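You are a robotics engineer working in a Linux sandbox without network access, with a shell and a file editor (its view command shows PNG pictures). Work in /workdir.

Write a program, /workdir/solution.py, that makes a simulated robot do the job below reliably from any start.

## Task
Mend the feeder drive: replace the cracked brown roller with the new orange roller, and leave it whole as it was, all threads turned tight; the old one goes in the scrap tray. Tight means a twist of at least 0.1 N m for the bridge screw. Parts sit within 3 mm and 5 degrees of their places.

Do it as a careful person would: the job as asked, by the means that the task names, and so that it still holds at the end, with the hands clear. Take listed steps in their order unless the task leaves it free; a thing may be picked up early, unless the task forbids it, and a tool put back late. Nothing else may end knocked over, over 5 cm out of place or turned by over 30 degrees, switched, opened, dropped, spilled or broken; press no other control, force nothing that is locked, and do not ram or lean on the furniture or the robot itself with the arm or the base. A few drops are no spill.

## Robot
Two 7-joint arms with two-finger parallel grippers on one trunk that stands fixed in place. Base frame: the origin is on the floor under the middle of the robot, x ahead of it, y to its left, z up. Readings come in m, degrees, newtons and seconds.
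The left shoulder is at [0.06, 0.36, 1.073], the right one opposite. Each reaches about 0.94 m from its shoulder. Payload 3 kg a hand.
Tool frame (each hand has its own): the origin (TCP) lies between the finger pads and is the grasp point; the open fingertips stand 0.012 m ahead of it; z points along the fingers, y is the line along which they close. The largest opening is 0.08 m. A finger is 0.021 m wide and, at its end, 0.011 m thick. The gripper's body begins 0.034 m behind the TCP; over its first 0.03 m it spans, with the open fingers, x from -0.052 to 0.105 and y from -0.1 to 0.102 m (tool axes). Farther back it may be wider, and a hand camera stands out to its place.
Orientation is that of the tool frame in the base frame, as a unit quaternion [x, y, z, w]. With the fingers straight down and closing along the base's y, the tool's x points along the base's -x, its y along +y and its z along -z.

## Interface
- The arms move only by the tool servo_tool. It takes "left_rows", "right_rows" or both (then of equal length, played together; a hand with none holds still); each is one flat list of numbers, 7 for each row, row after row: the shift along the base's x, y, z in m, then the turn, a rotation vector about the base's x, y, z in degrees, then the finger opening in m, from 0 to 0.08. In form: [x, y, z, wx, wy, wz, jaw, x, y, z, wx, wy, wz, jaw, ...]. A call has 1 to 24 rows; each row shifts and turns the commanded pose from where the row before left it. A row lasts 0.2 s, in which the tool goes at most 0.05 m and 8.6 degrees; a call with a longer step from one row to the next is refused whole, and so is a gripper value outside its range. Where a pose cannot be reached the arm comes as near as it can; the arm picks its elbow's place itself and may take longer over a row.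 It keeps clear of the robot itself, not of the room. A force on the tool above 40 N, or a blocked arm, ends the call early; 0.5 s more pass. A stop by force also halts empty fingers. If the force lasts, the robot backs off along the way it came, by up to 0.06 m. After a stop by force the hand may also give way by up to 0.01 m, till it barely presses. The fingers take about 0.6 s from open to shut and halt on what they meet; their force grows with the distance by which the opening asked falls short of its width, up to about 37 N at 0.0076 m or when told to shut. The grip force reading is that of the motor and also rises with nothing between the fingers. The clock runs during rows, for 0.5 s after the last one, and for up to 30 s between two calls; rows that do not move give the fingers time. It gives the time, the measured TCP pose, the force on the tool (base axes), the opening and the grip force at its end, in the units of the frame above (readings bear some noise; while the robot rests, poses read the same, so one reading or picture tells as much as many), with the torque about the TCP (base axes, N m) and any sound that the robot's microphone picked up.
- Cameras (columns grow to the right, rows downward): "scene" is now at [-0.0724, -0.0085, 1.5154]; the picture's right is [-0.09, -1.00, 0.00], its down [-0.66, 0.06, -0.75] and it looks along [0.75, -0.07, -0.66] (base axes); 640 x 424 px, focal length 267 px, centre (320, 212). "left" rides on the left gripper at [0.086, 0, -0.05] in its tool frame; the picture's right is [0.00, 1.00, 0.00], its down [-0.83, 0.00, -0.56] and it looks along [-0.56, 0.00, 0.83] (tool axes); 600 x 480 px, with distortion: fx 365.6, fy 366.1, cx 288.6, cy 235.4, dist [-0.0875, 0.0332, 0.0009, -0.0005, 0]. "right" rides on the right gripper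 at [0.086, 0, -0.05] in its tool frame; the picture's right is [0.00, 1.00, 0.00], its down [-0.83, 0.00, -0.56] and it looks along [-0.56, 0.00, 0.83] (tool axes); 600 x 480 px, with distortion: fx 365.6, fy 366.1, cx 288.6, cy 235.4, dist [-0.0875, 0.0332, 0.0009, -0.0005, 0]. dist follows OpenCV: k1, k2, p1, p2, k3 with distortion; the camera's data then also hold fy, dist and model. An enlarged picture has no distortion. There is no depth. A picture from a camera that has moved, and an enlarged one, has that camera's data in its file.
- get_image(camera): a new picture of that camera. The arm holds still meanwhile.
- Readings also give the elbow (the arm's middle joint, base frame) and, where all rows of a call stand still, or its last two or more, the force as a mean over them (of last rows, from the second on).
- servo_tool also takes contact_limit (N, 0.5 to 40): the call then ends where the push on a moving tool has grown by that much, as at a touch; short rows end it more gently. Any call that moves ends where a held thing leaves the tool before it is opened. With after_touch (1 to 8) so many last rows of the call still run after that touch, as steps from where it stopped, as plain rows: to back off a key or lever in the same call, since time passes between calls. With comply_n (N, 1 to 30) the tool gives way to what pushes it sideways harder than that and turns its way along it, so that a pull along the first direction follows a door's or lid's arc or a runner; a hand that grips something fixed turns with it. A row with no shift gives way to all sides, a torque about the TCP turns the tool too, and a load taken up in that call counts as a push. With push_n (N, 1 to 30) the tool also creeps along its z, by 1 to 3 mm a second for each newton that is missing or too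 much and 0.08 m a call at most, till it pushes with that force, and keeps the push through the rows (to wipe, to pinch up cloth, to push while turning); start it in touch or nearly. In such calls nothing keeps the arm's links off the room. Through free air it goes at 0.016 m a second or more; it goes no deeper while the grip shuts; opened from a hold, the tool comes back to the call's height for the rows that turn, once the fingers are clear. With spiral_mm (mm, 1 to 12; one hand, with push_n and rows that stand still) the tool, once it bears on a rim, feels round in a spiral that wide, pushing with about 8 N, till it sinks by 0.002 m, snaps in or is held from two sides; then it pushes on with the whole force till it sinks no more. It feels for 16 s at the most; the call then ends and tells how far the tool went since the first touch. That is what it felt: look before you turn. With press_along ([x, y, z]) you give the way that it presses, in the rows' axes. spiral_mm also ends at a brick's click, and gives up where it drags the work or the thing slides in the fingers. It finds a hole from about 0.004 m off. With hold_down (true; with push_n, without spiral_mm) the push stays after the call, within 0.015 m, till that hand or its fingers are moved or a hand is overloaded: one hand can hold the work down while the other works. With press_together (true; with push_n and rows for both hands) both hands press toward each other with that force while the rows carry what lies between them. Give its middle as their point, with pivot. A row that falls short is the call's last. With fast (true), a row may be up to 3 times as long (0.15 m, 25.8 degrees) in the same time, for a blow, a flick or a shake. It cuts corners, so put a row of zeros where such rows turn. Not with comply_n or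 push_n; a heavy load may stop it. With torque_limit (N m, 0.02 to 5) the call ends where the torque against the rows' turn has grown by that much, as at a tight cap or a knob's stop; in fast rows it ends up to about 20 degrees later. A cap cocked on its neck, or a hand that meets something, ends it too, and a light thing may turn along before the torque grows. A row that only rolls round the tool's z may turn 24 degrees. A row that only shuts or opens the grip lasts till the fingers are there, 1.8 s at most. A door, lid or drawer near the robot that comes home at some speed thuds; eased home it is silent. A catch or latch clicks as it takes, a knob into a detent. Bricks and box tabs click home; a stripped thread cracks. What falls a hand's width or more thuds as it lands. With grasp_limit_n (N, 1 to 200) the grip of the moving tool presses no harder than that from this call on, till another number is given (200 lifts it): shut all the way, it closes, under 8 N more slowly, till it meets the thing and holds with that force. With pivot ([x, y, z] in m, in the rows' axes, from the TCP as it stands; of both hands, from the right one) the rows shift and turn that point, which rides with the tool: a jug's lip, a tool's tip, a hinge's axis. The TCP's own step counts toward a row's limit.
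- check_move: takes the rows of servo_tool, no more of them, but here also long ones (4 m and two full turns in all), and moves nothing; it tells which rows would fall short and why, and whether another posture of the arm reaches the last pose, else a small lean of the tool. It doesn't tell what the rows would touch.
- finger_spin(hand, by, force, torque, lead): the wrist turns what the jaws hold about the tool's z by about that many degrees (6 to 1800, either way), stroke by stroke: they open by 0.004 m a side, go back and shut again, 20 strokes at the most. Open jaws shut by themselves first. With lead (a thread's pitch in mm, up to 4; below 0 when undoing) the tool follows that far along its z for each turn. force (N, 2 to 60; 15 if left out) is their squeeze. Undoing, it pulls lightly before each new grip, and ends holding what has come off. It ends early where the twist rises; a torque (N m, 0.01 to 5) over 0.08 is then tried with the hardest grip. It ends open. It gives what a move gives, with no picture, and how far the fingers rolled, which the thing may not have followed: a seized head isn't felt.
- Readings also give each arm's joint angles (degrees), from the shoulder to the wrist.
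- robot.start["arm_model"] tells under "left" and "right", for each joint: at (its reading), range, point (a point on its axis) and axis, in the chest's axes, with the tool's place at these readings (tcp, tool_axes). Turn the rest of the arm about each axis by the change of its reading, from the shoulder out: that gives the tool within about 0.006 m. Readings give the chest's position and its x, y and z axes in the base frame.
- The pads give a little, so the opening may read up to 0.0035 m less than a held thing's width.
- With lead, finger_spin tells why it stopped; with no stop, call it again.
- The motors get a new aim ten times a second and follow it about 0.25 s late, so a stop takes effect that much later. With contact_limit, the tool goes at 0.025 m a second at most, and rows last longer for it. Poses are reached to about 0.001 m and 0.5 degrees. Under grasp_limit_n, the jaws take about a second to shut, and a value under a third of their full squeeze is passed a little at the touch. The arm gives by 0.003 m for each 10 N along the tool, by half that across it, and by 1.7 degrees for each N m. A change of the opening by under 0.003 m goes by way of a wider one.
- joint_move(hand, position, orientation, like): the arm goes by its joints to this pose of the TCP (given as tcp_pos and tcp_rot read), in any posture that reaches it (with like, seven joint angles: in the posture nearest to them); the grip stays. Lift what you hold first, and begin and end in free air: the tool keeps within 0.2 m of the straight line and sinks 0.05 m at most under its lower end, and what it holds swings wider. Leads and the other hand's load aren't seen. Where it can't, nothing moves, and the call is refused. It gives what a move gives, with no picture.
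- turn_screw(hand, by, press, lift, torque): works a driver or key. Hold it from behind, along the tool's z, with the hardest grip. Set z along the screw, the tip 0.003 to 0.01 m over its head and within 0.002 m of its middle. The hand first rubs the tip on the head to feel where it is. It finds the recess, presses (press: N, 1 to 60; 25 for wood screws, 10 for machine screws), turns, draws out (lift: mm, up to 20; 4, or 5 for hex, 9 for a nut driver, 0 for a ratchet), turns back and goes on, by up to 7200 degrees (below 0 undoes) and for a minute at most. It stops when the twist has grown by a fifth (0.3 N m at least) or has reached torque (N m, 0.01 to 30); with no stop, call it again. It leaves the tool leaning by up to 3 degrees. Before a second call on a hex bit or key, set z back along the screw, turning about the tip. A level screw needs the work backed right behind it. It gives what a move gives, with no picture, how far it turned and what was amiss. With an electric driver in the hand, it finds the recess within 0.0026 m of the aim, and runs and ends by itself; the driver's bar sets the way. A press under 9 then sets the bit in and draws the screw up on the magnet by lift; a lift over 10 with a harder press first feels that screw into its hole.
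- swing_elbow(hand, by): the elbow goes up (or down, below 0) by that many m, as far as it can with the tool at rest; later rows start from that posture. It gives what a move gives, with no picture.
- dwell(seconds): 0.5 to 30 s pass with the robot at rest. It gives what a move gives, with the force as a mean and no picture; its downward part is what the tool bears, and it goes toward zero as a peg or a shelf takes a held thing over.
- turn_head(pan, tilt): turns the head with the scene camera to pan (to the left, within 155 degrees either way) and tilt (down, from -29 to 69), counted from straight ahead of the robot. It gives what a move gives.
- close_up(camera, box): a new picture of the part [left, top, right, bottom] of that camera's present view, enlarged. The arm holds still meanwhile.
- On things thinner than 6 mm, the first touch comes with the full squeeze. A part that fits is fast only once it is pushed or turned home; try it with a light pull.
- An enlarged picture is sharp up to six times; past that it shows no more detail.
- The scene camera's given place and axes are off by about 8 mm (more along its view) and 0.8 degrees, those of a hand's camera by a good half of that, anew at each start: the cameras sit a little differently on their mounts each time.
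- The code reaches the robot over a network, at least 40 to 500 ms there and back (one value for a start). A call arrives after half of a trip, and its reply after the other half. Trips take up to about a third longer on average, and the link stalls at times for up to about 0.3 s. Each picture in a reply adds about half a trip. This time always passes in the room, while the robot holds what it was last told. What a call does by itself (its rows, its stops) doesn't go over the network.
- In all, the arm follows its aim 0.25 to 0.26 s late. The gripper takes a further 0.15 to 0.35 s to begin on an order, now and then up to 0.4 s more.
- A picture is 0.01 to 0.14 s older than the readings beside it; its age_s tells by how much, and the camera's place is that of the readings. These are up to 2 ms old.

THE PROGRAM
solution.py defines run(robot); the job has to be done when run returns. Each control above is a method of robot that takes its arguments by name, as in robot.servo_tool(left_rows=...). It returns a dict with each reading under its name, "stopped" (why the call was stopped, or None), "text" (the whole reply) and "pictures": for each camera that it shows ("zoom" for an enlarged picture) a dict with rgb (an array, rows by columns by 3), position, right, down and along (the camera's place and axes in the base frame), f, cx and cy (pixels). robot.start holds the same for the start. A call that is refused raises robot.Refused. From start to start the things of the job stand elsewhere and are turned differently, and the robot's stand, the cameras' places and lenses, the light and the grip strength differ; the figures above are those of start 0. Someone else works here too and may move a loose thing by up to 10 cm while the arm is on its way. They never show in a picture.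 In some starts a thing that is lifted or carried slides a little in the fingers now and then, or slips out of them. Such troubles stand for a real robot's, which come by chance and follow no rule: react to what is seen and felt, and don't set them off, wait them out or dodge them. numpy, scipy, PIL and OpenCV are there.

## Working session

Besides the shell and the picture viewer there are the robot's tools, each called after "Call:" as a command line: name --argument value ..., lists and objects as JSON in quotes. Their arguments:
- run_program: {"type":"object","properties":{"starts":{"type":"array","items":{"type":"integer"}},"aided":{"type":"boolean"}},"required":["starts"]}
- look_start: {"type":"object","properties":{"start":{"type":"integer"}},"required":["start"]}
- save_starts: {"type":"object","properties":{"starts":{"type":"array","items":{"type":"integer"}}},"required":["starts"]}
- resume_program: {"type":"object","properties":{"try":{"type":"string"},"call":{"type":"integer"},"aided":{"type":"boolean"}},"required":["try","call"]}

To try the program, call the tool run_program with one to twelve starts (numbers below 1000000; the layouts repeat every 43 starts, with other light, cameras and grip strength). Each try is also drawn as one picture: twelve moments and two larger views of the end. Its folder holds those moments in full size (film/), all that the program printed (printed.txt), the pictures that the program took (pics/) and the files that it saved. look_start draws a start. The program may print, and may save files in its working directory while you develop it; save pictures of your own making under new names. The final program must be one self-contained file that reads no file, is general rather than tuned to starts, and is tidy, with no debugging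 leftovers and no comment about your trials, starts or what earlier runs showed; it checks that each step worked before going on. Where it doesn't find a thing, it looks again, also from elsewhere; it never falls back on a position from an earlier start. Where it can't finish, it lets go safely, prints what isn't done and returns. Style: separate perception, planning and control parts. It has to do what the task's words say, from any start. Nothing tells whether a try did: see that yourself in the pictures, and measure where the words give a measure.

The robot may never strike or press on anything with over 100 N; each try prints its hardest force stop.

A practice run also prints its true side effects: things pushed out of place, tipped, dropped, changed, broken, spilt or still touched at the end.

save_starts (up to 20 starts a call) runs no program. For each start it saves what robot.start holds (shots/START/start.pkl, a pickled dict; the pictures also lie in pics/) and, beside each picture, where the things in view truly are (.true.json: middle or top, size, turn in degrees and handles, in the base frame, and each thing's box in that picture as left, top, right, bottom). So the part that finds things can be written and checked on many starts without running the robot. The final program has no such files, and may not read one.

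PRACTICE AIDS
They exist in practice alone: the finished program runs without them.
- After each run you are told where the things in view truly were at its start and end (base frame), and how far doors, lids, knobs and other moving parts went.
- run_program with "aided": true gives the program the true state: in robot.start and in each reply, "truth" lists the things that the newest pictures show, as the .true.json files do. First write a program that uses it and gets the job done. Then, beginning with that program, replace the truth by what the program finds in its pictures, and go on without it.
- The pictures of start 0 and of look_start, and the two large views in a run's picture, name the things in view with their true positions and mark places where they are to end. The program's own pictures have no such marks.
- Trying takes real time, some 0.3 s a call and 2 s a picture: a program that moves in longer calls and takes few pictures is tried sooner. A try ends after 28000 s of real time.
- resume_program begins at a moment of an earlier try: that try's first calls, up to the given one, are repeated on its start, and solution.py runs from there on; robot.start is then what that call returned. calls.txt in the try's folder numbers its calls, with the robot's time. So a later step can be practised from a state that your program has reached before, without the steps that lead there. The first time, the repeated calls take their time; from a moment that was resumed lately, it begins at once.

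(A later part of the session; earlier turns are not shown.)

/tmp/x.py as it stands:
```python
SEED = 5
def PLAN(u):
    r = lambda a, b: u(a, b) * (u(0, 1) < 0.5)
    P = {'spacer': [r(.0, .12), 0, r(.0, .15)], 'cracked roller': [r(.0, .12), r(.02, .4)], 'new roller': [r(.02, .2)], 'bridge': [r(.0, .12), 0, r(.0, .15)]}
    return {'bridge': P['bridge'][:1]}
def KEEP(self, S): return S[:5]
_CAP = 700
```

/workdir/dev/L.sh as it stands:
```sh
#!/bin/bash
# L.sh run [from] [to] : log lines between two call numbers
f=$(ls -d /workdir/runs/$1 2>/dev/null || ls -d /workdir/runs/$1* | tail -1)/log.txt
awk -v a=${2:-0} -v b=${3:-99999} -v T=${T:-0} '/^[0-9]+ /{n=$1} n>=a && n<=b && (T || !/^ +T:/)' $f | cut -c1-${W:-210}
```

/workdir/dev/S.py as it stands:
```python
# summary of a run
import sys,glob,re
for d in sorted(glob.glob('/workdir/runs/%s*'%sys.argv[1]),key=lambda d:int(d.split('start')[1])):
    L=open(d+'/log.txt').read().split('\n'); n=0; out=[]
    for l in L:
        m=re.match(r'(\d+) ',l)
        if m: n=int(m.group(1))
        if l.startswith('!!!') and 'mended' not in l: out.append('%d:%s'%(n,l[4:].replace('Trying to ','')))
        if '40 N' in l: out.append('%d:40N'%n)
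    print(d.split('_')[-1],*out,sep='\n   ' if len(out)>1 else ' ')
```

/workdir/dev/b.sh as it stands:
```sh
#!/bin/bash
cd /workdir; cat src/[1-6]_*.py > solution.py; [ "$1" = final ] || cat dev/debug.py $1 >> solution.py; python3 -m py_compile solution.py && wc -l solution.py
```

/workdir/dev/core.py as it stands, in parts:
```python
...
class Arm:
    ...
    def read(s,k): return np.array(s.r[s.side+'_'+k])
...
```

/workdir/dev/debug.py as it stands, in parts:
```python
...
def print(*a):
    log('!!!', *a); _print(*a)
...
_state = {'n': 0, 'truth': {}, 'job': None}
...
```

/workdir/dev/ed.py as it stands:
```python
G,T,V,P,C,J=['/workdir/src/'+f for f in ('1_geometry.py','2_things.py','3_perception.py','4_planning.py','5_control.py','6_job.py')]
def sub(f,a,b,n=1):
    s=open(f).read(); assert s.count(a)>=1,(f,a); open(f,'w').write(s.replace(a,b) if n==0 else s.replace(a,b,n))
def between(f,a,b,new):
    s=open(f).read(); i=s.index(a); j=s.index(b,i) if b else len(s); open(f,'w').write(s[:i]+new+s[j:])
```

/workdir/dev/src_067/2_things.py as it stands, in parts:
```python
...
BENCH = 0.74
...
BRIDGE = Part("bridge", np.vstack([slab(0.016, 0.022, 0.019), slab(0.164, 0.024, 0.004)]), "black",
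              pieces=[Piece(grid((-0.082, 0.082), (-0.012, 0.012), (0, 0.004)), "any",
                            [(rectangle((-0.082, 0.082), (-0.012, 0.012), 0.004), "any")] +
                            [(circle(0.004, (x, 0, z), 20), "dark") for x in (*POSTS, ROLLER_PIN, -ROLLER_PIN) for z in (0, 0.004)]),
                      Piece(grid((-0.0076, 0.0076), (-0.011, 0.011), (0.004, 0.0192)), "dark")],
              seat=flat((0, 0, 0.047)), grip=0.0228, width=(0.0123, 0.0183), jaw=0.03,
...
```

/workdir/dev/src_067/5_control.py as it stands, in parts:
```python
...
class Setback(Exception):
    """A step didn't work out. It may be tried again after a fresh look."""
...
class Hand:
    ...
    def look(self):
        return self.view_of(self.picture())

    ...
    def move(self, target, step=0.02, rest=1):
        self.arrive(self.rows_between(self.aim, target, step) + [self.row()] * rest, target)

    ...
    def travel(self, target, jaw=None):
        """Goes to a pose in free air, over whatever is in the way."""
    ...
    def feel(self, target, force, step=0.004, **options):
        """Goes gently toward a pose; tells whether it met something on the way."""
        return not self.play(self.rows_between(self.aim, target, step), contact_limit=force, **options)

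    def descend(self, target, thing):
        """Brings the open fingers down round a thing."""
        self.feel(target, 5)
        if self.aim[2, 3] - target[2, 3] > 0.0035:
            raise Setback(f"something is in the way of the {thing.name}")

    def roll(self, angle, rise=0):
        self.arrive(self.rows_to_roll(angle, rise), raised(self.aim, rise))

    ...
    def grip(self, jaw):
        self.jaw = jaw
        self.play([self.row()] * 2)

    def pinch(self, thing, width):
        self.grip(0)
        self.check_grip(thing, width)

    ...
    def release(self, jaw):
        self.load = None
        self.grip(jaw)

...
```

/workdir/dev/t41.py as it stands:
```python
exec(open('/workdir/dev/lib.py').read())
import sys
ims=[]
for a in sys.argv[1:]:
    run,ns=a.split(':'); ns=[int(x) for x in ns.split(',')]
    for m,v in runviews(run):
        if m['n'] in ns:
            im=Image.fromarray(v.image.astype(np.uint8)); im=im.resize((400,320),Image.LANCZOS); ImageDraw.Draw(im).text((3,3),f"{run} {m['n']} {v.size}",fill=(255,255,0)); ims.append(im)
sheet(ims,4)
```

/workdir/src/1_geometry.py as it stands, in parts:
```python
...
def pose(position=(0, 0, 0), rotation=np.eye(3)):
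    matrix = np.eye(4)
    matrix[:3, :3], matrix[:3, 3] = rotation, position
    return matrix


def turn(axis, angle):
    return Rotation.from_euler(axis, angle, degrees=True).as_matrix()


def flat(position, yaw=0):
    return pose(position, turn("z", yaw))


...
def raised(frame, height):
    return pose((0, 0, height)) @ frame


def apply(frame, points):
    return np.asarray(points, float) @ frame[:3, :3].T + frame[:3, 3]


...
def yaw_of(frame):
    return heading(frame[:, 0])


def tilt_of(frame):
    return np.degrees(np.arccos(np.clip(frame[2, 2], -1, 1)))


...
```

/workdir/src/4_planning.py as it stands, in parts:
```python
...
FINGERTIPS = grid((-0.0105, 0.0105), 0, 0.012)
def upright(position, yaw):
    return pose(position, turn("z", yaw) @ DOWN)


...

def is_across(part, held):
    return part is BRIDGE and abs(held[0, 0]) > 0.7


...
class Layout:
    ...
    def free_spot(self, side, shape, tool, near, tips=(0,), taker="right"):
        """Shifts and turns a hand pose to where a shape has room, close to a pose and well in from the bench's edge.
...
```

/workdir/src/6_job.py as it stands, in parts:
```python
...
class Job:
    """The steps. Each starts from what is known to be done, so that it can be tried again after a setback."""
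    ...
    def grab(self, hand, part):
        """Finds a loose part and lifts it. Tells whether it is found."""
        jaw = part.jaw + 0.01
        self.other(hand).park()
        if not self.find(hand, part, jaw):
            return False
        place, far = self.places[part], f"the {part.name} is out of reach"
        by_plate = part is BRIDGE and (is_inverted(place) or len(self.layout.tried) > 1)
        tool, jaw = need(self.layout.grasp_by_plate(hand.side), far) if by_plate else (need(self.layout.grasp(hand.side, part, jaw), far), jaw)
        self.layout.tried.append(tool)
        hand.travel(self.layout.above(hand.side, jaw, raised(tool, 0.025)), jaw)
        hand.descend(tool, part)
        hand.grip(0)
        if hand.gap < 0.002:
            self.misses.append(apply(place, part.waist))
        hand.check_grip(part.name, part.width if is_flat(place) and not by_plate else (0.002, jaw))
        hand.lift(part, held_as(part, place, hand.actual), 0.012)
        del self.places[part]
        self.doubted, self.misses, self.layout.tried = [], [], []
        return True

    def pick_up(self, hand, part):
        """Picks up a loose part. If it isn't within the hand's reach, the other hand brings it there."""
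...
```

Call:
run_program --starts '[21,10,8]' --aided true

```text
start 21: the program ran to its end; ended at 327 s after 170 calls; force stops 0; side effects: none; picture: runs/068_start21/film.png
truly, at the start (base frame, m): feeder drive base middle [0.759, -0.086, 0.767], turned -63.0 degrees; tape sprocket middle [0.748, -0.066, 0.772], turned -63.0 degrees; new orange roller middle [0.688, -0.341, 0.749], turned 118.0 degrees; brass spacer middle [0.769, -0.106, 0.781], turned -63.0 degrees; steel bridge middle [0.759, -0.086, 0.797], turned -63.0 degrees; bridge screw middle [0.727, -0.024, 0.789], turned -63.0 degrees; bridge screw middle [0.79, -0.149, 0.789], turned -63.0 degrees; cracked brown roller middle [0.769, -0.106, 0.768], turned -63.0 degrees; scrap top [0.8, 0.25, 0.744], turned -90.0 degrees; cross screwdriver middle [0.782, -0.305, 0.846], turned -107.0 degrees; scrap tray middle [0.8, 0.25, 0.755], turned -90.0 degrees
truly, at the end (base frame, m): feeder drive base middle [0.74, -0.081, 0.767], turned -62.0 degrees; tape sprocket middle [0.729, -0.061, 0.772], turned -62.0 degrees; new orange roller middle [0.688, -0.341, 0.749], turned 118.0 degrees; brass spacer middle [0.75, -0.101, 0.781], turned -63.0 degrees; steel bridge middle [0.706, -0.485, 0.75], turned -17.0 degrees; bridge screw middle [0.659, -0.245, 0.746], turned -81.0 degrees; bridge screw middle [0.708, -0.43, 0.744], turned -39.0 degrees; cracked brown roller middle [0.75, -0.1, 0.768], turned -63.0 degrees; scrap top [0.8, 0.25, 0.744], turned -90.0 degrees; cross screwdriver middle [0.782, -0.305, 0.846], turned -107.0 degrees
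dropped bridge 138
Trying to take off the bridge: the bridge slipped (emulated)
The feeder drive is mended.
real 427 s, calls 170

start 10: the program ran to its end; ended at 392 s after 196 calls; force stops 0; side effects: none; picture: runs/068_start10/film.png
truly, at the start (base frame, m): feeder drive base middle [0.743, -0.002, 0.767], turned -93.0 degrees; tape sprocket middle [0.744, 0.021, 0.772], turned -93.0 degrees; new orange roller middle [0.667, -0.179, 0.749], turned 127.0 degrees; brass spacer middle [0.742, -0.024, 0.781], turned -93.0 degrees; steel bridge middle [0.743, -0.002, 0.797], turned -93.0 degrees; bridge screw middle [0.747, 0.068, 0.789], turned -93.0 degrees; bridge screw middle [0.74, -0.072, 0.789], turned -93.0 degrees; cracked brown roller middle [0.742, -0.024, 0.768], turned -93.0 degrees; scrap top [0.85, 0.3, 0.744], turned -90.0 degrees; cross screwdriver middle [0.832, -0.255, 0.846], turned -107.0 degrees; scrap tray middle [0.85, 0.3, 0.755], turned -90.0 degrees
truly, at the end (base frame, m): feeder drive base middle [0.704, -0.033, 0.767], turned -94.0 degrees; tape sprocket middle [0.705, -0.01, 0.772], turned -93.0 degrees; new orange roller middle [0.667, -0.179, 0.749], turned 127.0 degrees; brass spacer middle [0.702, -0.055, 0.781], turned -94.0 degrees; steel bridge middle [0.733, -0.059, 0.769], turned -100.0 degrees; bridge screw middle [0.734, -0.35, 0.746], turned -51.0 degrees; bridge screw middle [0.705, -0.26, 0.746], turned -55.0 degrees; cracked brown roller middle [0.702, -0.055, 0.768], turned -94.0 degrees; scrap top [0.85, 0.3, 0.744], turned -90.0 degrees
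dropped bridge 139
Trying to take off the bridge: the bridge slipped (emulated)
Trying to take off the bridge: something is in the way of the bridge
Trying to take off the bridge: something is in the way of the bridge
Trying to take off the bridge: something is in the way of the bridge
Trying to take off the bridge: something is in the way of the bridge
Trying to take off the bridge: something is in the way of the bridge
Trying to take off the bridge: something is in the way of the bridge
Not done: take off the bridge
real 504 s, calls 196

start 8: the program ran to its end; ended at 364 s after 173 calls; force stops 0; side effects: none; picture: runs/068_start8/film.png
truly, at the start (base frame, m): feeder drive base middle [0.768, 0.011, 0.767], turned -93.0 degrees; tape sprocket middle [0.769, 0.034, 0.772], turned -93.0 degrees; new orange roller middle [0.687, -0.245, 0.749], turned -51.0 degrees; brass spacer middle [0.767, -0.011, 0.781], turned -93.0 degrees; steel bridge middle [0.768, 0.011, 0.797], turned -93.0 degrees; bridge screw middle [0.772, 0.081, 0.789], turned -93.0 degrees; bridge screw middle [0.764, -0.059, 0.789], turned -93.0 degrees; cracked brown roller middle [0.767, -0.011, 0.768], turned -93.0 degrees; scrap top [0.85, 0.3, 0.744], turned -90.0 degrees; cross screwdriver middle [0.832, -0.255, 0.846], turned -107.0 degrees; scrap tray middle [0.85, 0.3, 0.755], turned -90.0 degrees
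truly, at the end (base frame, m): feeder drive base middle [0.701, -0.024, 0.767], turned -94.0 degrees; tape sprocket middle [0.702, -0.002, 0.772], turned -94.0 degrees; new orange roller middle [0.687, -0.245, 0.749], turned -51.0 degrees; brass spacer middle [0.7, -0.046, 0.781], turned -94.0 degrees; steel bridge middle [0.764, -0.41, 0.75], turned -108.0 degrees; bridge screw middle [0.691, -0.336, 0.744], turned 16.0 degrees; bridge screw middle [0.735, -0.335, 0.746], turned -45.0 degrees; cracked brown roller middle [0.7, -0.046, 0.768], turned -94.0 degrees; scrap top [0.85, 0.3, 0.744], turned -90.0 degrees
dropped bridge 153
Trying to take off the bridge: the bridge slipped (emulated)
The feeder drive is mended.
real 474 s, calls 173
```

```bash
cd /workdir; T=1 W=190 dev/L.sh 068_start10 139 172 | grep -v "fit fit_part\|search" | sed 's/rollern.*bridges/bridges/; s/screwb.*//' | head -70; python3 dev/t41.py 068_start10:144,146,148,150,152,154,156,158,160,162,164,166 068_start8:158,160,162,164
```

```text
139 r lay_down.travel.grip t262 [ 753.9 -114.4  806.3] y-24/0.6 F [-0.3, -0.4, 0.0] Mz 0.02 g 0.0 j16,53,4 
!!! dropped bridge 139
!!! Trying to take off the bridge: the bridge slipped (emulated)
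140 l recover.withdraw.grip t263 [ 447.8  450.7 1080.3] y0/0.1 F [0.3, 0.2, -0.3] Mz 0.01 g 0.08 j-6,-27,-7 
141 r recover.withdraw.grip t265 [ 753.9 -114.4  806.3] y-24/0.6 F [0.2, -0.6, -0.2] Mz 0.02 g 0.0189 j16,53,4 
142 r recover.withdraw t266 [ 753.7 -114.4  858.4] y-24/0.6 F [0.4, 0.6, -0.1] Mz -0.03 g 0.0189 j16,48,4 
143 r find.leads.travel t269 [ 724.6 -114.7  935.1] y0/0.3 F [0.6, -0.7, 0.4] Mz 0.0 g 0.08 j14,36,8 
144 get_image right grab.find.leads
      T: basef [704, -33, 767] -94.0/0; bridges [733, -59, 769] -100.0/90; 
      locate bridge (array([732.2, -58.5, 775.7]), 'y81/61 q0.37')
145 r find.close_in.travel t276 [741.5 -60.2 837.5] y-9/3.9 F [-0.1, 0.6, 1.0] Mz 0.01 g 0.0398 j16,51,10 
146 get_image right grab.find.close_in
      T: basef [704, -33, 767] -94.0/0; bridges [733, -59, 769] -100.0/90; 
      locate bridge (array([732.3, -58.6, 768.6]), 'y80/92 q0.54')
147 r find.close_in.travel t285 [741.2 -61.  826.3] y-10/0.2 F [-0.2, 1.0, 0.3] Mz -0.02 g 0.0398 j19,53,7 
148 get_image right grab.find.close_in
      T: basef [704, -33, 767] -94.0/0; bridges [733, -59, 769] -100.0/90; 
149 r pick_up.grab.travel t287 [741.7 -59.1 799.6] y-10/0.3 F [-0.8, -0.5, -0.4] Mz 0.03 g 0.0398 j19,55,7 
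150 r pick_up.grab.feel t289 [741.3 -59.8 783.2] y-10/0.2 F [0.0, 0.2, 1.0] Mz 0.02 g 0.0398 j19,57,6 stopped in row 7 (right hand): touch
!!! Trying to take off the bridge: something is in the way of the bridge
151 l recover.withdraw.grip t290 [ 447.9  450.7 1080.2] y0/0.1 F [-0.3, 0.1, -0.4] Mz 0.03 g 0.08 j-6,-27,-7 
152 r recover.withdraw.grip t291 [741.2 -59.9 783.3] y-10/0.3 F [-0.5, 0.6, 0.4] Mz 0.03 g 0.0398 j19,57,6 
153 r recover.withdraw t293 [741.5 -60.6 833.5] y-10/0.3 F [-0.8, 0.0, 0.1] Mz 0.0 g 0.0398 j19,52,7 
154 r find.close_in.travel t298 [739.5 -59.6 832.9] y170/0.4 F [0.2, -0.1, -0.3] Mz -0.01 g 0.0398 j-0,58,35 
155 r find.close_in.travel t300 [741.5 -59.5 823.7] y170/0.4 F [0.2, -0.5, -0.6] Mz -0.03 g 0.0398 j0,59,35 
156 get_image right grab.find.close_in
      T: basef [704, -33, 767] -94.0/0; bridges [733, -59, 769] -100.0/90; 
      locate bridge None
157 r find.close_in.travel t310 [744.5 -62.9 825.8] y-10/7.6 F [0.3, -0.2, 1.3] Mz -0.02 g 0.0398 j17,58,8 
158 r find.close_in.travel t311 [744.6 -62.9 825.7] y-10/7.7 F [-0.4, -0.6, -0.3] Mz 0.01 g 0.0398 j17,58,8 
159 get_image right grab.find.close_in
      T: basef [704, -33, 767] -94.0/0; bridges [733, -59, 769] -100.0/90; 
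160 r pick_up.grab.travel t318 [741.3 -59.4 827. ] y170/0.1 F [-0.3, 0.2, 0.6] Mz -0.04 g 0.0398 j-0,59,35 
161 r pick_up.grab.travel t319 [740.3 -59.5 799.7] y170/0.0 F [0.2, -0.4, 0.1] Mz 0.0 g 0.0398 j0,62,34 
162 r pick_up.grab.feel t321 [741.3 -60.7 782.9] y170/0.1 F [0.9, 0.3, 0.4] Mz -0.01 g 0.0398 j1,64,34 stopped in row 7 (right hand): touch
!!! Trying to take off the bridge: something is in the way of the bridge
163 l recover.withdraw.grip t322 [ 447.9  450.7 1080.2] y0/0.1 F [0.2, -0.1, 0.7] Mz 0.04 g 0.08 j-6,-27,-7 
164 r recover.withdraw.grip t323 [741.3 -60.6 782.9] y170/0.0 F [0.8, 0.0, -0.7] Mz 0.0 g 0.0398 j1,64,34 
165 r recover.withdraw t325 [741.3 -61.1 831.6] y170/0.0 F [-0.4, -1.6, -0.7] Mz -0.02 g 0.0398 j-0,58,35 
166 r find.close_in.travel t330 [743.7 -60.3 831.3] y-10/8.1 F [1.0, -0.9, 0.2] Mz 0.0 g 0.0398 j19,58,7 
167 r find.close_in.travel t332 [742.7 -59.8 823.1] y-10/8.0 F [-0.3, 0.3, 0.3] Mz 0.01 g 0.0398 j19,59,7 
168 get_image right grab.find.close_in
      T: basef [704, -33, 767] -94.0/0; bridges [733, -59, 769] -100.0/90; 
169 r pick_up.grab.travel t336 [720.3 -78.8 809.5] y80/0.4 F [-0.3, 0.9, 0.0] Mz -0.01 g 0.017 j7,52,21 
170 r pick_up.grab.feel t338 [720.2 -80.8 789.4] y80/0.3 F [0.5, -0.4, 1.3] Mz 0.0 g 0.017 j7,54,20 stopped in row 7 (right hand): touch
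!!! Trying to take off the bridge: something is in the way of the bridge
171 l recover.withdraw.grip t339 [ 447.9  450.7 1080.2] y0/0.1 F [0.2, 0.1, -0.3] Mz 0.01 g 0.08 j-6,-27,-7 
172 r recover.withdraw.grip t340 [720.1 -80.7 789.4] y80/0.3 F [-0.2, 0.3, 0.1] Mz 0.01 g 0.017 j7,54,20 
```

View /workdir/m.png

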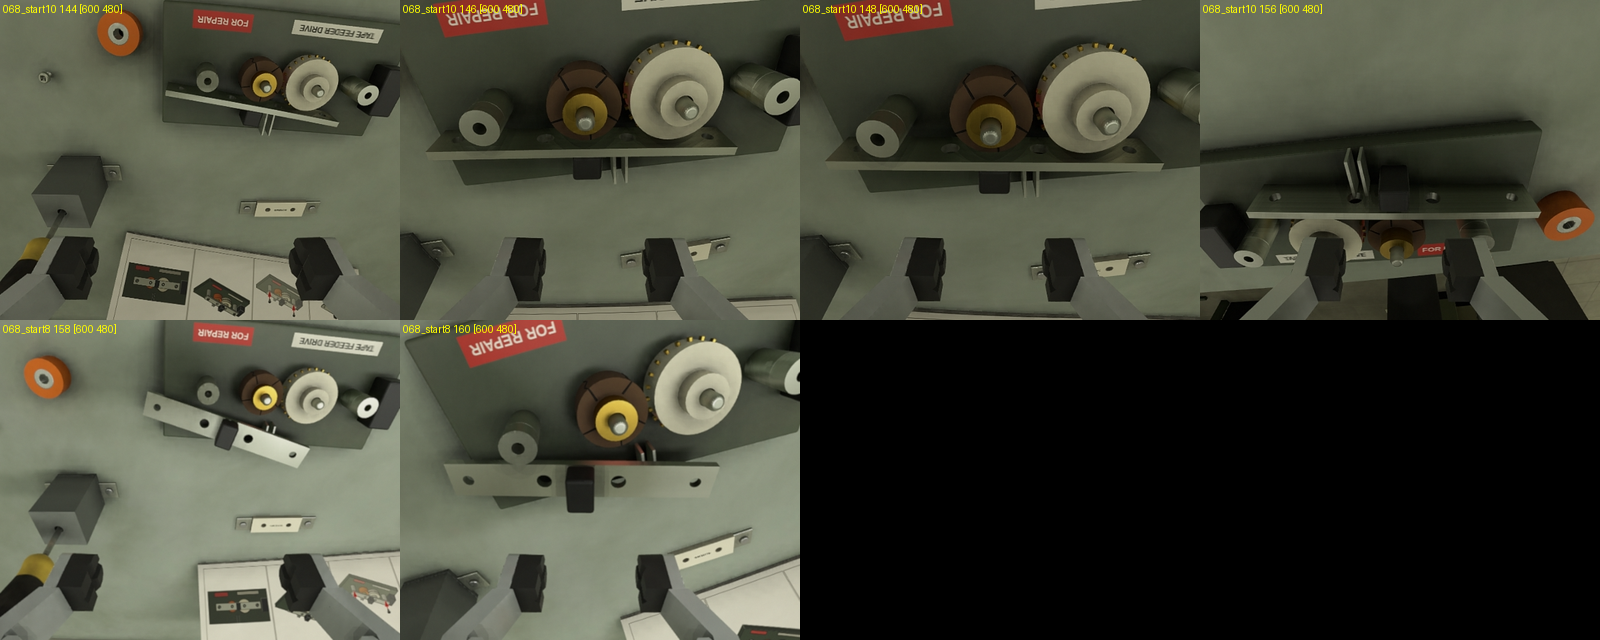

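```bash
cd /workdir; cat > /tmp/p.py <<'E'
exec(open('/workdir/dev/ed.py').read())
between(C,"    def descend(","    def roll(",'''    def descend(self, target, thing, slack=0):
        """Brings the open fingers down round a thing. With some slack, they may stop that much short."""
        self.feel(target, 5)
        short = self.aim[2, 3] - target[2, 3]
        if short > max(slack, 0.0035):
            raise Setback(f"something is in the way of the {thing.name}")
        if short > 0.0035:
            self.move(raised(self.aim, 0.0005), rest=0)

''')
sub(P,'''def is_across(''','''def overlap(part, place, tool):
    """How far the fingertips reach below the top of what they are to pinch."""
    if part is BRIDGE and is_across(part, inv(tool) @ place):
        return 0.009
    return apply(place, part.pieces[-1].corners)[:, 2].max() - apply(tool, FINGERTIPS)[:, 2].min()


def is_across(''')
sub(J,'''        hand.descend(tool, part)
        hand.grip(0)''','''        hand.descend(tool, part, min(0.011, overlap(part, place, tool) - 0.003))
        hand.grip(0)''')
sub(J,"len(self.layout.tried) > 1)","len(self.layout.tried) % 4 > 1)")
E
python3 /tmp/p.py
cat >> /tmp/x.py <<'E'
_PLAN = PLAN
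def PLAN(u):
    c = [t for t in _state['robot'].start['truth'] if 'base' in t['name']][0]['centre']
    return {} if abs(c[0] - .759) < .002 else _PLAN(u)
E
cat dev/e2.py /tmp/x.py > /tmp/e.py; dev/b.sh /tmp/e.py
```

```text
2128 solution.py
```

Call:
run_program --starts '[21,10]' --aided true

```text
start 21: the program ran to its end; ended at 281 s after 145 calls; force stops 0; side effects: none; picture: runs/069_start21/film.png
truly, at the start (base frame, m): feeder drive base middle [0.759, -0.086, 0.767], turned -63.0 degrees; tape sprocket middle [0.748, -0.066, 0.772], turned -63.0 degrees; new orange roller middle [0.688, -0.341, 0.749], turned 118.0 degrees; brass spacer middle [0.769, -0.106, 0.781], turned -63.0 degrees; steel bridge middle [0.759, -0.086, 0.797], turned -63.0 degrees; bridge screw middle [0.727, -0.024, 0.789], turned -63.0 degrees; bridge screw middle [0.79, -0.149, 0.789], turned -63.0 degrees; cracked brown roller middle [0.769, -0.106, 0.768], turned -63.0 degrees; scrap top [0.8, 0.25, 0.744], turned -90.0 degrees; cross screwdriver middle [0.782, -0.305, 0.846], turned -107.0 degrees; scrap tray middle [0.8, 0.25, 0.755], turned -90.0 degrees
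truly, at the end (base frame, m): feeder drive base middle [0.74, -0.085, 0.767], turned -63.0 degrees; tape sprocket middle [0.73, -0.065, 0.772], turned -63.0 degrees; new orange roller middle [0.688, -0.341, 0.749], turned 118.0 degrees; brass spacer middle [0.75, -0.105, 0.781], turned -63.0 degrees; steel bridge middle [0.781, -0.469, 0.75], turned -64.0 degrees; bridge screw middle [0.659, -0.246, 0.746], turned -67.0 degrees; bridge screw middle [0.705, -0.424, 0.746], turned -40.0 degrees; cracked brown roller middle [0.75, -0.105, 0.768], turned -63.0 degrees; scrap top [0.8, 0.25, 0.744], turned -90.0 degrees; cross screwdriver middle [0.782, -0.305, 0.846], turned -107.0 degrees
The feeder drive is mended.
real 397 s, calls 145

start 10: the program ran to its end; ended at 305 s after 159 calls; force stops 0; side effects: none; picture: runs/069_start10/film.png
truly, at the start (base frame, m): feeder drive base middle [0.743, -0.002, 0.767], turned -93.0 degrees; tape sprocket middle [0.744, 0.021, 0.772], turned -93.0 degrees; new orange roller middle [0.667, -0.179, 0.749], turned 127.0 degrees; brass spacer middle [0.742, -0.024, 0.781], turned -93.0 degrees; steel bridge middle [0.743, -0.002, 0.797], turned -93.0 degrees; bridge screw middle [0.747, 0.068, 0.789], turned -93.0 degrees; bridge screw middle [0.74, -0.072, 0.789], turned -93.0 degrees; cracked brown roller middle [0.742, -0.024, 0.768], turned -93.0 degrees; scrap top [0.85, 0.3, 0.744], turned -90.0 degrees; cross screwdriver middle [0.832, -0.255, 0.846], turned -107.0 degrees; scrap tray middle [0.85, 0.3, 0.755], turned -90.0 degrees
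truly, at the end (base frame, m): feeder drive base middle [0.703, -0.031, 0.767], turned -93.0 degrees; tape sprocket middle [0.705, -0.009, 0.772], turned -94.0 degrees; new orange roller middle [0.667, -0.179, 0.749], turned 127.0 degrees; brass spacer middle [0.702, -0.054, 0.781], turned -94.0 degrees; steel bridge middle [0.781, -0.155, 0.75], turned -136.0 degrees; bridge screw middle [0.736, -0.35, 0.746], turned -52.0 degrees; bridge screw middle [0.705, -0.26, 0.746], turned -66.0 degrees; cracked brown roller middle [0.702, -0.054, 0.768], turned -94.0 degrees; scrap top [0.85, 0.3, 0.744], turned -90.0 degrees
dropped bridge 139
Trying to take off the bridge: the bridge slipped (emulated)
The feeder drive is mended.
real 427 s, calls 159
```

```bash
cd /workdir; cat > dev/e3.py <<'E'

# tumble the bridge till it lies on its back, then let the job take it
def tumble(self):
    hand = self.right
    for _ in range(5):
        self.layout.tried = [np.eye(4)] * 2
        self.pick_up(hand, BRIDGE)
        p = self.layout.free_spot('right', [(0, 0, 0, 0.08), (0, 0, -.06, .16)], upright((0, 0, BENCH + .003), 0), upright((.7, -.4, BENCH), 0))
        p = p[:3, 3] if p is not None else np.array([.68, -.45, BENCH])
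        up = upright((p[0], p[1], BENCH + .1), 0)
        hand.travel(up)
        t = max((raised(up, -.005) @ pose(rotation=turn('x', a)) for a in (-68, 68)), key=lambda t: tilt_of(t @ hand.held))
        hand.move(t); place = t @ hand.held
        hand.release(.07); hand.move(raised(t, .05)); hand.move(raised(up, .08))
        self.places[BRIDGE] = flat((*place[:2, 3], BENCH), yaw_of(place))
        hand.look()
        tr = [t for t in _state['meta'][_state['n']]['truth'] if 'steel bridge' in t['name']]
        print('tumbled', _state['n'], tr and (tr[0]['centre'], tr[0]['tilt']))
        if tr and tr[0]['tilt'] > 150: return
_steps = Job.steps
def steps(self):
    S = _steps(self); return S[:5] + [('tumble', lambda: tumble(self)), S[4]]
Job.steps = steps
_CAP = 1100
E
dev/b.sh dev/e3.py
```

```text
2112 solution.py
```

Call:
run_program --starts '[10,23]' --aided true

```text
start 10: the program ran to its end; ended at 926 s after 391 calls; force stops 0; side effects: none; picture: runs/070_start10/film.png
truly, at the start (base frame, m): feeder drive base middle [0.743, -0.002, 0.767], turned -93.0 degrees; tape sprocket middle [0.744, 0.021, 0.772], turned -93.0 degrees; new orange roller middle [0.667, -0.179, 0.749], turned 127.0 degrees; brass spacer middle [0.742, -0.024, 0.781], turned -93.0 degrees; steel bridge middle [0.743, -0.002, 0.797], turned -93.0 degrees; bridge screw middle [0.747, 0.068, 0.789], turned -93.0 degrees; bridge screw middle [0.74, -0.072, 0.789], turned -93.0 degrees; cracked brown roller middle [0.742, -0.024, 0.768], turned -93.0 degrees; scrap top [0.85, 0.3, 0.744], turned -90.0 degrees; cross screwdriver middle [0.832, -0.255, 0.846], turned -107.0 degrees; scrap tray middle [0.85, 0.3, 0.755], turned -90.0 degrees
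truly, at the end (base frame, m): 
tumbled 156 ([0.676, -0.511, 0.752], 90)
tumbled 171 ([0.705, -0.585, 0.752], 90)
tumbled 189 ([0.706, -0.355, 0.75], 0)
tumbled 207 ([0.705, -0.516, 0.75], 180)
Trying to take off the bridge: something is in the way of the bridge
Trying to take off the bridge: something is in the way of the bridge
Trying to take off the bridge: the bridge won't stand up
TIME CAP
real 1103 s, calls 391

start 23: the program ran to its end; ended at 837 s after 327 calls; force stops 1, the hardest at 43 N; side effects: none; picture: runs/070_start23/film.png
truly, at the start (base frame, m): feeder drive base middle [0.727, -0.057, 0.767], turned -65.0 degrees; tape sprocket middle [0.718, -0.036, 0.772], turned -65.0 degrees; new orange roller middle [0.73, -0.272, 0.749], turned 5.0 degrees; brass spacer middle [0.736, -0.077, 0.781], turned -65.0 degrees; steel bridge middle [0.727, -0.057, 0.797], turned -65.0 degrees; bridge screw middle [0.698, 0.007, 0.789], turned -65.0 degrees; bridge screw middle [0.756, -0.121, 0.789], turned -65.0 degrees; cracked brown roller middle [0.736, -0.077, 0.768], turned -65.0 degrees; scrap top [0.85, 0.2, 0.744], turned -90.0 degrees; cross screwdriver middle [0.832, -0.355, 0.846], turned -107.0 degrees; scrap tray middle [0.85, 0.2, 0.755], turned -90.0 degrees
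truly, at the end (base frame, m): feeder drive base middle [0.727, -0.058, 0.767], turned -66.0 degrees; tape sprocket middle [0.718, -0.037, 0.772], turned -66.0 degrees; new orange roller middle [0.73, -0.272, 0.749], turned 5.0 degrees; brass spacer middle [0.736, -0.078, 0.781], turned -66.0 degrees; steel bridge middle [0.741, -0.396, 0.752], turned 2.0 degrees; bridge screw middle [0.732, -0.444, 0.746], turned 91.0 degrees; bridge screw middle [0.749, -0.215, 0.746], turned -14.0 degrees; cracked brown roller middle [0.736, -0.078, 0.768], turned -66.0 degrees; scrap top [0.85, 0.2, 0.744], turned -90.0 degrees
tumbled 142 ([0.758, -0.559, 0.75], 0)
Trying to tumble: the right hand can't get where it should
Trying to tumble: the right hand can't get where it should
Trying to tumble: the right hand can't get where it should
Trying to tumble: the fingers missed the bridge
Trying to tumble: the fingers missed the bridge
Trying to tumble: the left hand can't get where it should
Trying to tumble: the left hand can't get where it should
Not done: tumble; take off the bridge
real 943 s, calls 327
```

```bash
cd /workdir; T=1 W=175 dev/L.sh 070_start10 207 275 | grep -v "fit fit_part\|search\|withdraw.grip" | sed 's/basef.*bridges/bridges/; s/screwb.*//; s/ Mz [-0-9.]*//' | head -110
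```

```text
207 get_image right 
      T: bridges [705, -516, 750] -4.0/180; 
!!! tumbled 207 ([0.705, -0.516, 0.75], 180)
===== 207 take off the bridge
208 r find.close_in.travel t437 [ 705.  -450.7  813.9] y90/0.2 F [-0.6, 0.3, -0.3] g 0.0401 j-19,39,12 
209 get_image right grab.find.close_in
      T: bridges [705, -516, 750] -4.0/180; 
      locate bridge None
210 r find.close_in.travel t442 [ 706.3 -453.5  813.7] y90/31.8 F [-0.2, 0.4, -0.1] g 0.0401 j-40,48,30 
211 get_image right grab.find.close_in
      T: bridges [705, -516, 750] -4.0/180; 
      locate bridge None
212 r find.leads.travel t451 [ 675.1 -450.3  935.4] y0/0.3 F [-0.4, 0.2, 0.0] g 0.0799 j-15,22,8 
213 get_image right grab.find.leads
      T: bridges [705, -516, 750] -4.0/180; 
      locate bridge (array([ 704.2, -518.1,  748.4]), 'y176/174 q0.74')
214 r find.close_in.travel t458 [ 706.3 -511.2  804. ] y86/31.8 F [0.1, 0.0, -0.1] g 0.0398 j-10,43,3 
215 get_image right grab.find.close_in
      T: bridges [705, -516, 750] -4.0/180; 
      locate bridge (array([ 707.4, -514.9,  747.4]), 'y-4/178 q0.67')
216 r pick_up.grab.travel t466 [ 707.6 -515.7  785.4] y-5/0.6 F [0.3, -0.9, -0.5] g 0.0359 j-20,44,7 
217 r pick_up.grab.feel t468 [ 708.1 -515.1  758.5] y-4/0.6 F [-0.4, 0.1, -0.4] g 0.0359 j-20,47,7 
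218 r pick_up.grab.grip t469 [ 708.1 -515.4  758.5] y-5/0.5 F [-0.1, -1.6, 0.0] g 0.0238 j-20,47,7 
219 r pick_up.grab.feel t471 [ 708.4 -514.6  771.3] y-5/0.5 F [0.4, -0.4, -1.2] g 0.0238 j-20,46,7 
220 r lay_down.lay_bridge_open.travel t474 [ 721.2 -509.   796.4] y-5/22.3 F [-0.5, 0.4, -1.4] g 0.0238 j-1,45,-9 
221 r lay_down.lay_bridge_open.feel t477 [ 722.1 -509.1  762.3] y-5/22.3 F [0.7, -0.5, 0.6] g 0.0238 j-1,49,-9 stopped in row 11 (right hand): touch
222 r lay_down.lay_bridge_open.grip t478 [ 722.1 -509.1  762.4] y-5/22.3 F [-0.2, 0.3, 0.5] g 0.0287 j-1,49,-9 
223 r lay_down.lay_bridge_open.move t480 [ 723.  -488.8  763.2] y-5/22.3 F [0.4, -0.5, 0.8] g 0.0287 j0,49,-9 
224 r lay_down.lay_bridge_open.move t482 [ 722.4 -489.2  814. ] y-5/22.1 F [0.1, 0.8, 0.2] g 0.0287 j1,43,-9 
225 r find.close_in.travel t487 [ 722.6 -490.5  812.3] y86/0.4 F [-0.2, -0.3, 0.2] g 0.0399 j-29,44,20 
226 get_image right grab.find.close_in
      T: bridges [720, -494, 750] -5.0/180; 
      locate bridge (array([ 719.7, -493.7,  749.7]), 'y175/180 q0.39')
227 r find.close_in.travel t492 [ 720.5 -496.8  805.6] y85/31.6 F [0.6, -0.3, 0.0] g 0.0399 j-49,55,38 
228 get_image right grab.find.close_in
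      T: bridges [720, -494, 750] -5.0/180; 
      locate bridge (array([ 722.7, -491.9,  751. ]), 'y176/171 q0.67')
229 r pick_up.grab.travel t500 [ 722.2 -490.   791.3] y-4/0.4 F [-0.7, 0.3, 0.4] g 0.0377 j-13,44,2 
230 r pick_up.grab.feel t502 [ 723.4 -490.7  766.2] y-4/0.4 F [0.0, 0.7, -0.4] g 0.0377 j-13,47,2 
231 r pick_up.grab.grip t504 [ 723.5 -490.7  766.5] y-4/0.4 F [-0.9, -0.2, -0.7] g 0.0236 j-13,47,2 
232 r pick_up.grab.feel t505 [ 722.6 -491.1  777.9] y-4/0.4 F [0.1, -1.0, -1.9] g 0.0236 j-13,46,2 
233 r lay_down.lay_bridge_open.travel t508 [ 720.7 -491.6  804. ] y-4/22.5 F [-0.7, 0.3, -1.8] g 0.0236 j6,44,-15 
234 r lay_down.lay_bridge_open.feel t511 [ 720.6 -492.1  767.7] y-4/22.5 F [-0.6, -0.7, -0.9] g 0.0236 j5,48,-15 stopped in row 11 (right hand): touch
235 r lay_down.lay_bridge_open.grip t512 [ 720.6 -492.1  767.6] y-4/22.5 F [-0.1, 0.2, 0.2] g 0.0286 j5,48,-15 
236 r lay_down.lay_bridge_open.move t514 [ 721.1 -470.   771.2] y-4/22.5 F [0.0, 0.4, 0.3] g 0.0286 j7,48,-15 
237 r lay_down.lay_bridge_open.move t516 [ 723.8 -470.4  818.9] y-4/22.4 F [0.3, -0.3, 0.0] g 0.0286 j7,42,-15 
238 r find.close_in.travel t521 [ 723.7 -472.5  813.3] y85/0.2 F [0.0, -0.1, 0.4] g 0.0395 j-24,43,16 
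239 get_image right grab.find.close_in
      T: bridges [717, -503, 750] -4.0/180; 
      locate bridge None
240 r find.close_in.travel t527 [ 720.8 -476.7  815.3] y86/31.9 F [1.1, -1.2, -0.5] g 0.0395 j-45,52,34 
241 get_image right grab.find.close_in
      T: bridges [717, -503, 750] -4.0/180; 
      locate bridge None
242 r find.leads.travel t536 [ 690.8 -473.9  934.7] y0/0.2 F [-0.6, 0.1, -0.9] g 0.0795 j-20,25,11 
243 get_image right grab.find.leads
      T: bridges [717, -503, 750] -4.0/180; 
      locate bridge (array([ 718.1, -503.3,  749.7]), 'y176/180 q0.77')
244 r find.close_in.travel t543 [ 717.  -507.2  805.3] y85/32.1 F [-0.4, -0.7, 0.2] g 0.0394 j-46,53,33 
245 get_image right grab.find.close_in
      T: bridges [717, -503, 750] -4.0/180; 
      locate bridge (array([ 717.8, -503.1,  749.7]), 'y175/180 q0.23')
246 r pick_up.grab.travel t553 [ 717.7 -501.9  786.8] y-5/0.6 F [0.0, 0.1, -0.5] g 0.0357 j-11,44,-2 
247 r pick_up.grab.feel t555 [ 717.8 -503.6  761.6] y-4/0.5 F [-0.6, -0.4, -0.4] g 0.0357 j-11,48,-2 
248 r pick_up.grab.grip t556 [ 717.9 -503.6  761.6] y-4/0.5 F [-0.1, 1.1, -0.3] g 0.0237 j-11,48,-2 
249 r pick_up.grab.feel t558 [ 717.9 -502.   774.6] y-4/0.6 F [0.1, -0.3, -1.6] g 0.0237 j-11,46,-2 
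250 r lay_down.lay_bridge_open.travel t561 [ 721.1 -507.8  800.3] y-5/21.6 F [-0.7, 0.1, -1.2] g 0.0237 j7,46,-18 
251 r lay_down.lay_bridge_open.feel t564 [ 720.1 -508.4  764.2] y-4/21.6 F [-0.2, 0.3, 0.2] g 0.0237 j7,50,-18 stopped in row 11 (right hand): touch
252 r lay_down.lay_bridge_open.grip t565 [ 719.6 -508.5  764.1] y-4/21.6 F [-0.6, -0.4, 0.7] g 0.0283 j7,50,-18 
253 r lay_down.lay_bridge_open.move t568 [ 722.1 -489.7  767.4] y-4/21.6 F [-0.2, 0.4, -0.1] g 0.0285 j8,49,-18 
254 r lay_down.lay_bridge_open.move t570 [ 721.7 -487.6  816. ] y-5/21.6 F [-0.3, -0.5, 0.4] g 0.0285 j9,43,-18 
255 r find.close_in.travel t574 [ 722.2 -489.1  814.6] y85/0.2 F [-0.2, 0.1, 0.7] g 0.0394 j-22,42,13 
256 get_image right grab.find.close_in
      T: 
      locate bridge (array([ 720.8, -499.9,  750.9]), 'y175/171 q0.71')
257 r find.close_in.travel t579 [ 719.4 -503.9  806.3] y85/32.1 F [0.1, 0.2, 0.5] g 0.0394 j-43,53,30 
258 get_image right grab.find.close_in
      T: 
259 r pick_up.grab.travel t585 [ 722.6 -499.8  791.7] y-5/0.1 F [-1.0, 0.0, -0.3] g 0.0374 j-8,44,-4 
260 r pick_up.grab.feel t587 [ 720.9 -499.7  767.4] y-5/0.1 F [0.0, 0.5, 0.2] g 0.0374 j-8,47,-4 
261 r pick_up.grab.grip t588 [ 720.9 -499.7  767.4] y-5/0.1 F [0.7, 0.7, -0.2] g 0.0236 j-8,47,-4 
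262 r pick_up.grab.feel t590 [ 721.8 -500.4  778.4] y-5/0.1 F [-0.5, -0.4, -1.2] g 0.0236 j-8,46,-4 
263 r lay_down.lay_bridge_open.travel t593 [ 721.6 -494.2  800.6] y-5/22.1 F [-0.4, -0.4, -2.1] g 0.0236 j11,46,-21 
264 r lay_down.lay_bridge_open.feel t596 [ 721.5 -493.6  768.8] y-5/22.1 F [0.2, 0.0, -0.3] g 0.0236 j10,50,-20 stopped in row 10 (right hand): touch
265 r lay_down.lay_bridge_open.grip t597 [ 721.5 -493.6  768.8] y-5/22.1 F [0.3, 0.6, 0.1] g 0.0287 j10,50,-20 
266 r lay_down.lay_bridge_open.move t599 [ 723.4 -473.8  772.1] y-5/22.1 F [-0.1, -0.4, 1.2] g 0.0287 j12,49,-20 
267 r lay_down.lay_bridge_open.move t601 [ 721.3 -474.7  820.3] y-5/22.1 F [0.2, 0.0, -0.4] g 0.0287 j12,43,-21 
268 r find.close_in.travel t606 [ 722.8 -473.7  813.4] y85/0.1 F [-0.6, -0.5, 0.2] g 0.0396 j-19,42,11 
269 get_image right grab.find.close_in
      T: bridges [722, -498, 750] -5.0/180; 
      locate bridge (array([ 714.5, -490. ,  755.7]), 'y174/109 q0.65')
270 r find.close_in.travel t611 [ 715.  -479.4  809.4] y84/15.9 F [0.5, 0.2, 0.1] g 0.0396 j-8,41,0 
271 get_image right grab.find.close_in
      T: bridges [722, -498, 750] -5.0/180; 
272 r pick_up.grab.travel t613 [ 716.  -479.5  791. ] y85/32.1 F [0.3, -0.6, 0.6] g 0.0396 j3,46,-9 
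273 r pick_up.grab.feel t615 [ 715.5 -480.8  771.3] y85/32.2 F [0.5, 0.3, -0.1] g 0.0396 j3,48,-9 stopped in row 7 (right hand): touch
!!! Trying to take off the bridge: something is in the way of the bridge
```

```bash
cd /workdir; python3 dev/S.py 070; T=1 W=220 dev/L.sh 070_start23 142 185 | grep -v "fit fit_part\|search\|withdraw.grip" | sed 's/basef.*bridges/bridges/; s/screwb.*//; s/ Mz [-0-9.]*//' | head -70
```

```text
start10
   156:tumbled 156 ([0.676, -0.511, 0.752], 90)
   171:tumbled 171 ([0.705, -0.585, 0.752], 90)
   189:tumbled 189 ([0.706, -0.355, 0.75], 0)
   207:tumbled 207 ([0.705, -0.516, 0.75], 180)
   273:take off the bridge: something is in the way of the bridge
   280:take off the bridge: something is in the way of the bridge
   385:take off the bridge: the bridge won't stand up
   391:TIME CAP
start23
   142:tumbled 142 ([0.758, -0.559, 0.75], 0)
   155:tumble: the right hand can't get where it should
   170:tumble: the right hand can't get where it should
   186:tumble: the right hand can't get where it should
   222:tumble: the fingers missed the bridge
   233:tumble: the fingers missed the bridge
   315:tumble: the left hand can't get where it should
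   321:tumble: the left hand can't get where it should
   327:Not done: tumble; take off the bridge
142 get_image right 
      T: bridges [758, -559, 750] 5.0/0; 
!!! tumbled 142 ([0.758, -0.559, 0.75], 0)
143 r find.close_in.travel t312 [ 749.5 -592.6  812.8] y90/0.2 F [0.5, 0.1, -0.3] g 0.0402 j-26,51,9 
144 get_image right grab.find.close_in
      T: bridges [758, -559, 750] 5.0/0; 
      locate bridge (array([ 757.9, -558.6,  749.5]), 'y5/0 q0.62')
145 r find.close_in.travel t316 [ 758.2 -560.   812.9] y95/0.3 F [-0.2, -0.3, 0.0] g 0.0402 j-24,51,10 
146 get_image right grab.find.close_in
      T: bridges [758, -559, 750] 5.0/0; 
147 r pick_up.grab.travel t321 [ 757.6 -559.1  786.3] y5/0.5 F [0.4, 0.1, -0.2] g 0.0359 j-12,53,-5 
148 r pick_up.grab.feel t323 [ 757.7 -558.6  761.5] y5/0.5 F [-0.6, -0.1, 0.0] g 0.0359 j-12,56,-5 
149 r pick_up.grab.grip t325 [ 758.1 -558.4  761.4] y5/0.5 F [0.0, -0.1, 0.3] g 0.0235 j-12,56,-5 
150 r pick_up.grab.feel t326 [ 758.8 -557.3  773.5] y5/0.5 F [0.1, 0.8, -0.9] g 0.0235 j-12,54,-5 
151 r travel t329 [ 749.7 -576.2  839.1] y0/0.4 F [0.1, -0.4, -1.2] g 0.0235 j-12,47,-7 
152 r move t332 [ 747.  -574.6  835. ] y-0/58.7 F [-0.5, 0.7, -1.4] g 0.0235 j-35,85,16 right hand out of reach, approached as far as the arm can: row 9 (row 9: the arm is stretched; short by 0.001 m and 7.0 degre
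153 r move t333 [ 747.2 -574.1  834.6] y-0/58.7 F [-0.2, -0.2, -1.3] g 0.0235 j-35,85,16 right hand out of reach, approached as far as the arm can: row 1 (row 1: the arm is stretched; short by 0.002 m and 4.0 de
154 r grip t335 [ 748.5 -575.3  832.8] y0/59.1 F [0.6, 0.8, -0.3] g 0.0698 j-35,84,17 
155 r move t336 [ 746.2 -573.6  841.5] y-0/60.4 F [0.0, 0.3, 0.0] g 0.0698 j-36,84,17 right hand out of reach, approached as far as the arm can: row 1 (row 1: the arm is stretched; short by 0.009 m and 2.0 degre
!!! Trying to tumble: the right hand can't get where it should
158 r recover.withdraw t340 [ 746.3 -575.4  892.7] y-0/60.4 F [-0.6, 0.6, 0.4] g 0.0698 j-38,73,19 
159 r find.leads.travel t344 [ 716.6 -574.4  933.5] y0/0.1 F [-0.7, -0.5, -0.5] g 0.0799 j-20,33,2 
160 get_image right grab.find.leads
      T: bridges [747, -597, 750] 4.0/0; 
      locate bridge (array([ 747. , -597.6,  749.5]), 'y4/0 q0.79')
161 r find.close_in.travel t351 [ 746.  -598.   814.2] y94/0.3 F [-0.6, -1.4, 0.4] g 0.0399 j-30,51,14 
162 get_image right grab.find.close_in
      T: bridges [747, -597, 750] 4.0/0; 
163 r pick_up.grab.travel t356 [ 748.6 -595.7  788.6] y4/0.0 F [0.0, -1.1, 0.1] g 0.0359 j-18,53,-2 
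164 r pick_up.grab.feel t358 [ 746.6 -597.6  762.7] y4/0.1 F [-1.3, 0.3, 0.3] g 0.0359 j-18,56,-1 
165 r pick_up.grab.grip t360 [ 746.6 -597.6  762.7] y4/0.1 F [-0.4, -0.1, 0.1] g 0.0233 j-18,56,-1 
166 r pick_up.grab.feel t361 [ 747.1 -596.4  774.5] y4/0.1 F [-0.1, 0.1, -1.8] g 0.0233 j-18,55,-2 
167 r travel t365 [ 750.5 -573.7  839.2] y0/0.2 F [-0.6, -0.8, -1.0] g 0.0233 j-16,47,-2 
168 r move t367 [ 749.3 -573.5  835.1] y0/59.1 F [0.0, 0.1, -0.9] g 0.0233 j-36,85,21 right hand out of reach, approached as far as the arm can: row 9 (row 9: the arm is stretched; short by 0.001 m and 7.0 degree
169 r grip t369 [ 749.6 -573.4  834.8] y0/58.9 F [0.5, -0.1, 0.6] g 0.0698 j-36,85,21 
170 r move t370 [ 746.5 -573.5  851.7] y0/61.8 F [0.1, 0.0, -0.4] g 0.0698 j-40,85,33 right hand out of reach, approached as far as the arm can: row 2 (row 2: the arm is stretched; short by 0.016 m and 3.0 degre
!!! Trying to tumble: the right hand can't get where it should
173 r recover.withdraw t375 [ 746.9 -572.9  901.9] y0/61.8 F [0.1, 0.0, 0.5] g 0.0698 j-44,75,34 
174 r find.leads.travel t378 [ 716.4 -573.6  936. ] y0/0.3 F [0.7, 0.4, 0.5] g 0.08 j-33,34,18 
175 get_image right grab.find.leads
      T: bridges [748, -605, 752] 0.0/90; 
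      locate bridge (array([ 748. , -606.6,  751.2]), 'y-0/87 q0.90')
176 r find.close_in.travel t385 [ 748.3 -617.2  807.2] y90/0.2 F [0.5, 0.1, -1.1] g 0.0398 j-40,57,27 
177 get_image right grab.find.close_in
      T: bridges [748, -605, 752] 0.0/90; 
      locate bridge (array([ 748.6, -605.2,  750.4]), 'y-0/90 q0.41')
178 r pick_up.grab.travel t392 [ 748.2 -604.7  791.1] y-0/0.0 F [0.4, -0.1, -0.5] g 0.0308 j-29,54,12 
179 r pick_up.grab.feel t395 [ 749.6 -604.6  765.1] y-0/0.0 F [0.6, -0.3, 0.2] g 0.0308 j-28,57,12 
180 r pick_up.grab.grip t396 [ 749.6 -604.6  765.3] y-0/0.1 F [-0.4, -0.1, 0.1] g 0.0205 j-28,57,12 
181 r pick_up.grab.feel t398 [ 749.1 -603.7  777. ] y-0/0.0 F [-0.4, 0.6, -1.7] g 0.0205 j-28,56,12 
182 r travel t401 [ 750.1 -574.9  839.7] y-0/0.0 F [-0.1, 0.4, -1.5] g 0.0205 j-27,48,13 
183 r move t403 [ 748.4 -574.   834.2] y-1/58.7 F [0.8, -0.2, -1.3] g 0.0205 j-39,86,34 right hand out of reach, approached as far as the arm can: row 9 (row 9: the arm is stretched; short by 0.001 m and 7.0 deg
184 r move t404 [ 746.8 -573.1  834. ] y-1/59.5 F [-0.5, 0.2, -1.5] g 0.0205 j-39,86,34 right hand out of reach, approached as far as the arm can: row 1 (row 1: the arm is stretched; short by 0.002 m and 4.0 deg
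185 r grip t406 [ 746.8 -573.   834.2] y-1/59.5 F [0.2, 0.5, 0.5] g 0.0698 j-39,86,34 
```

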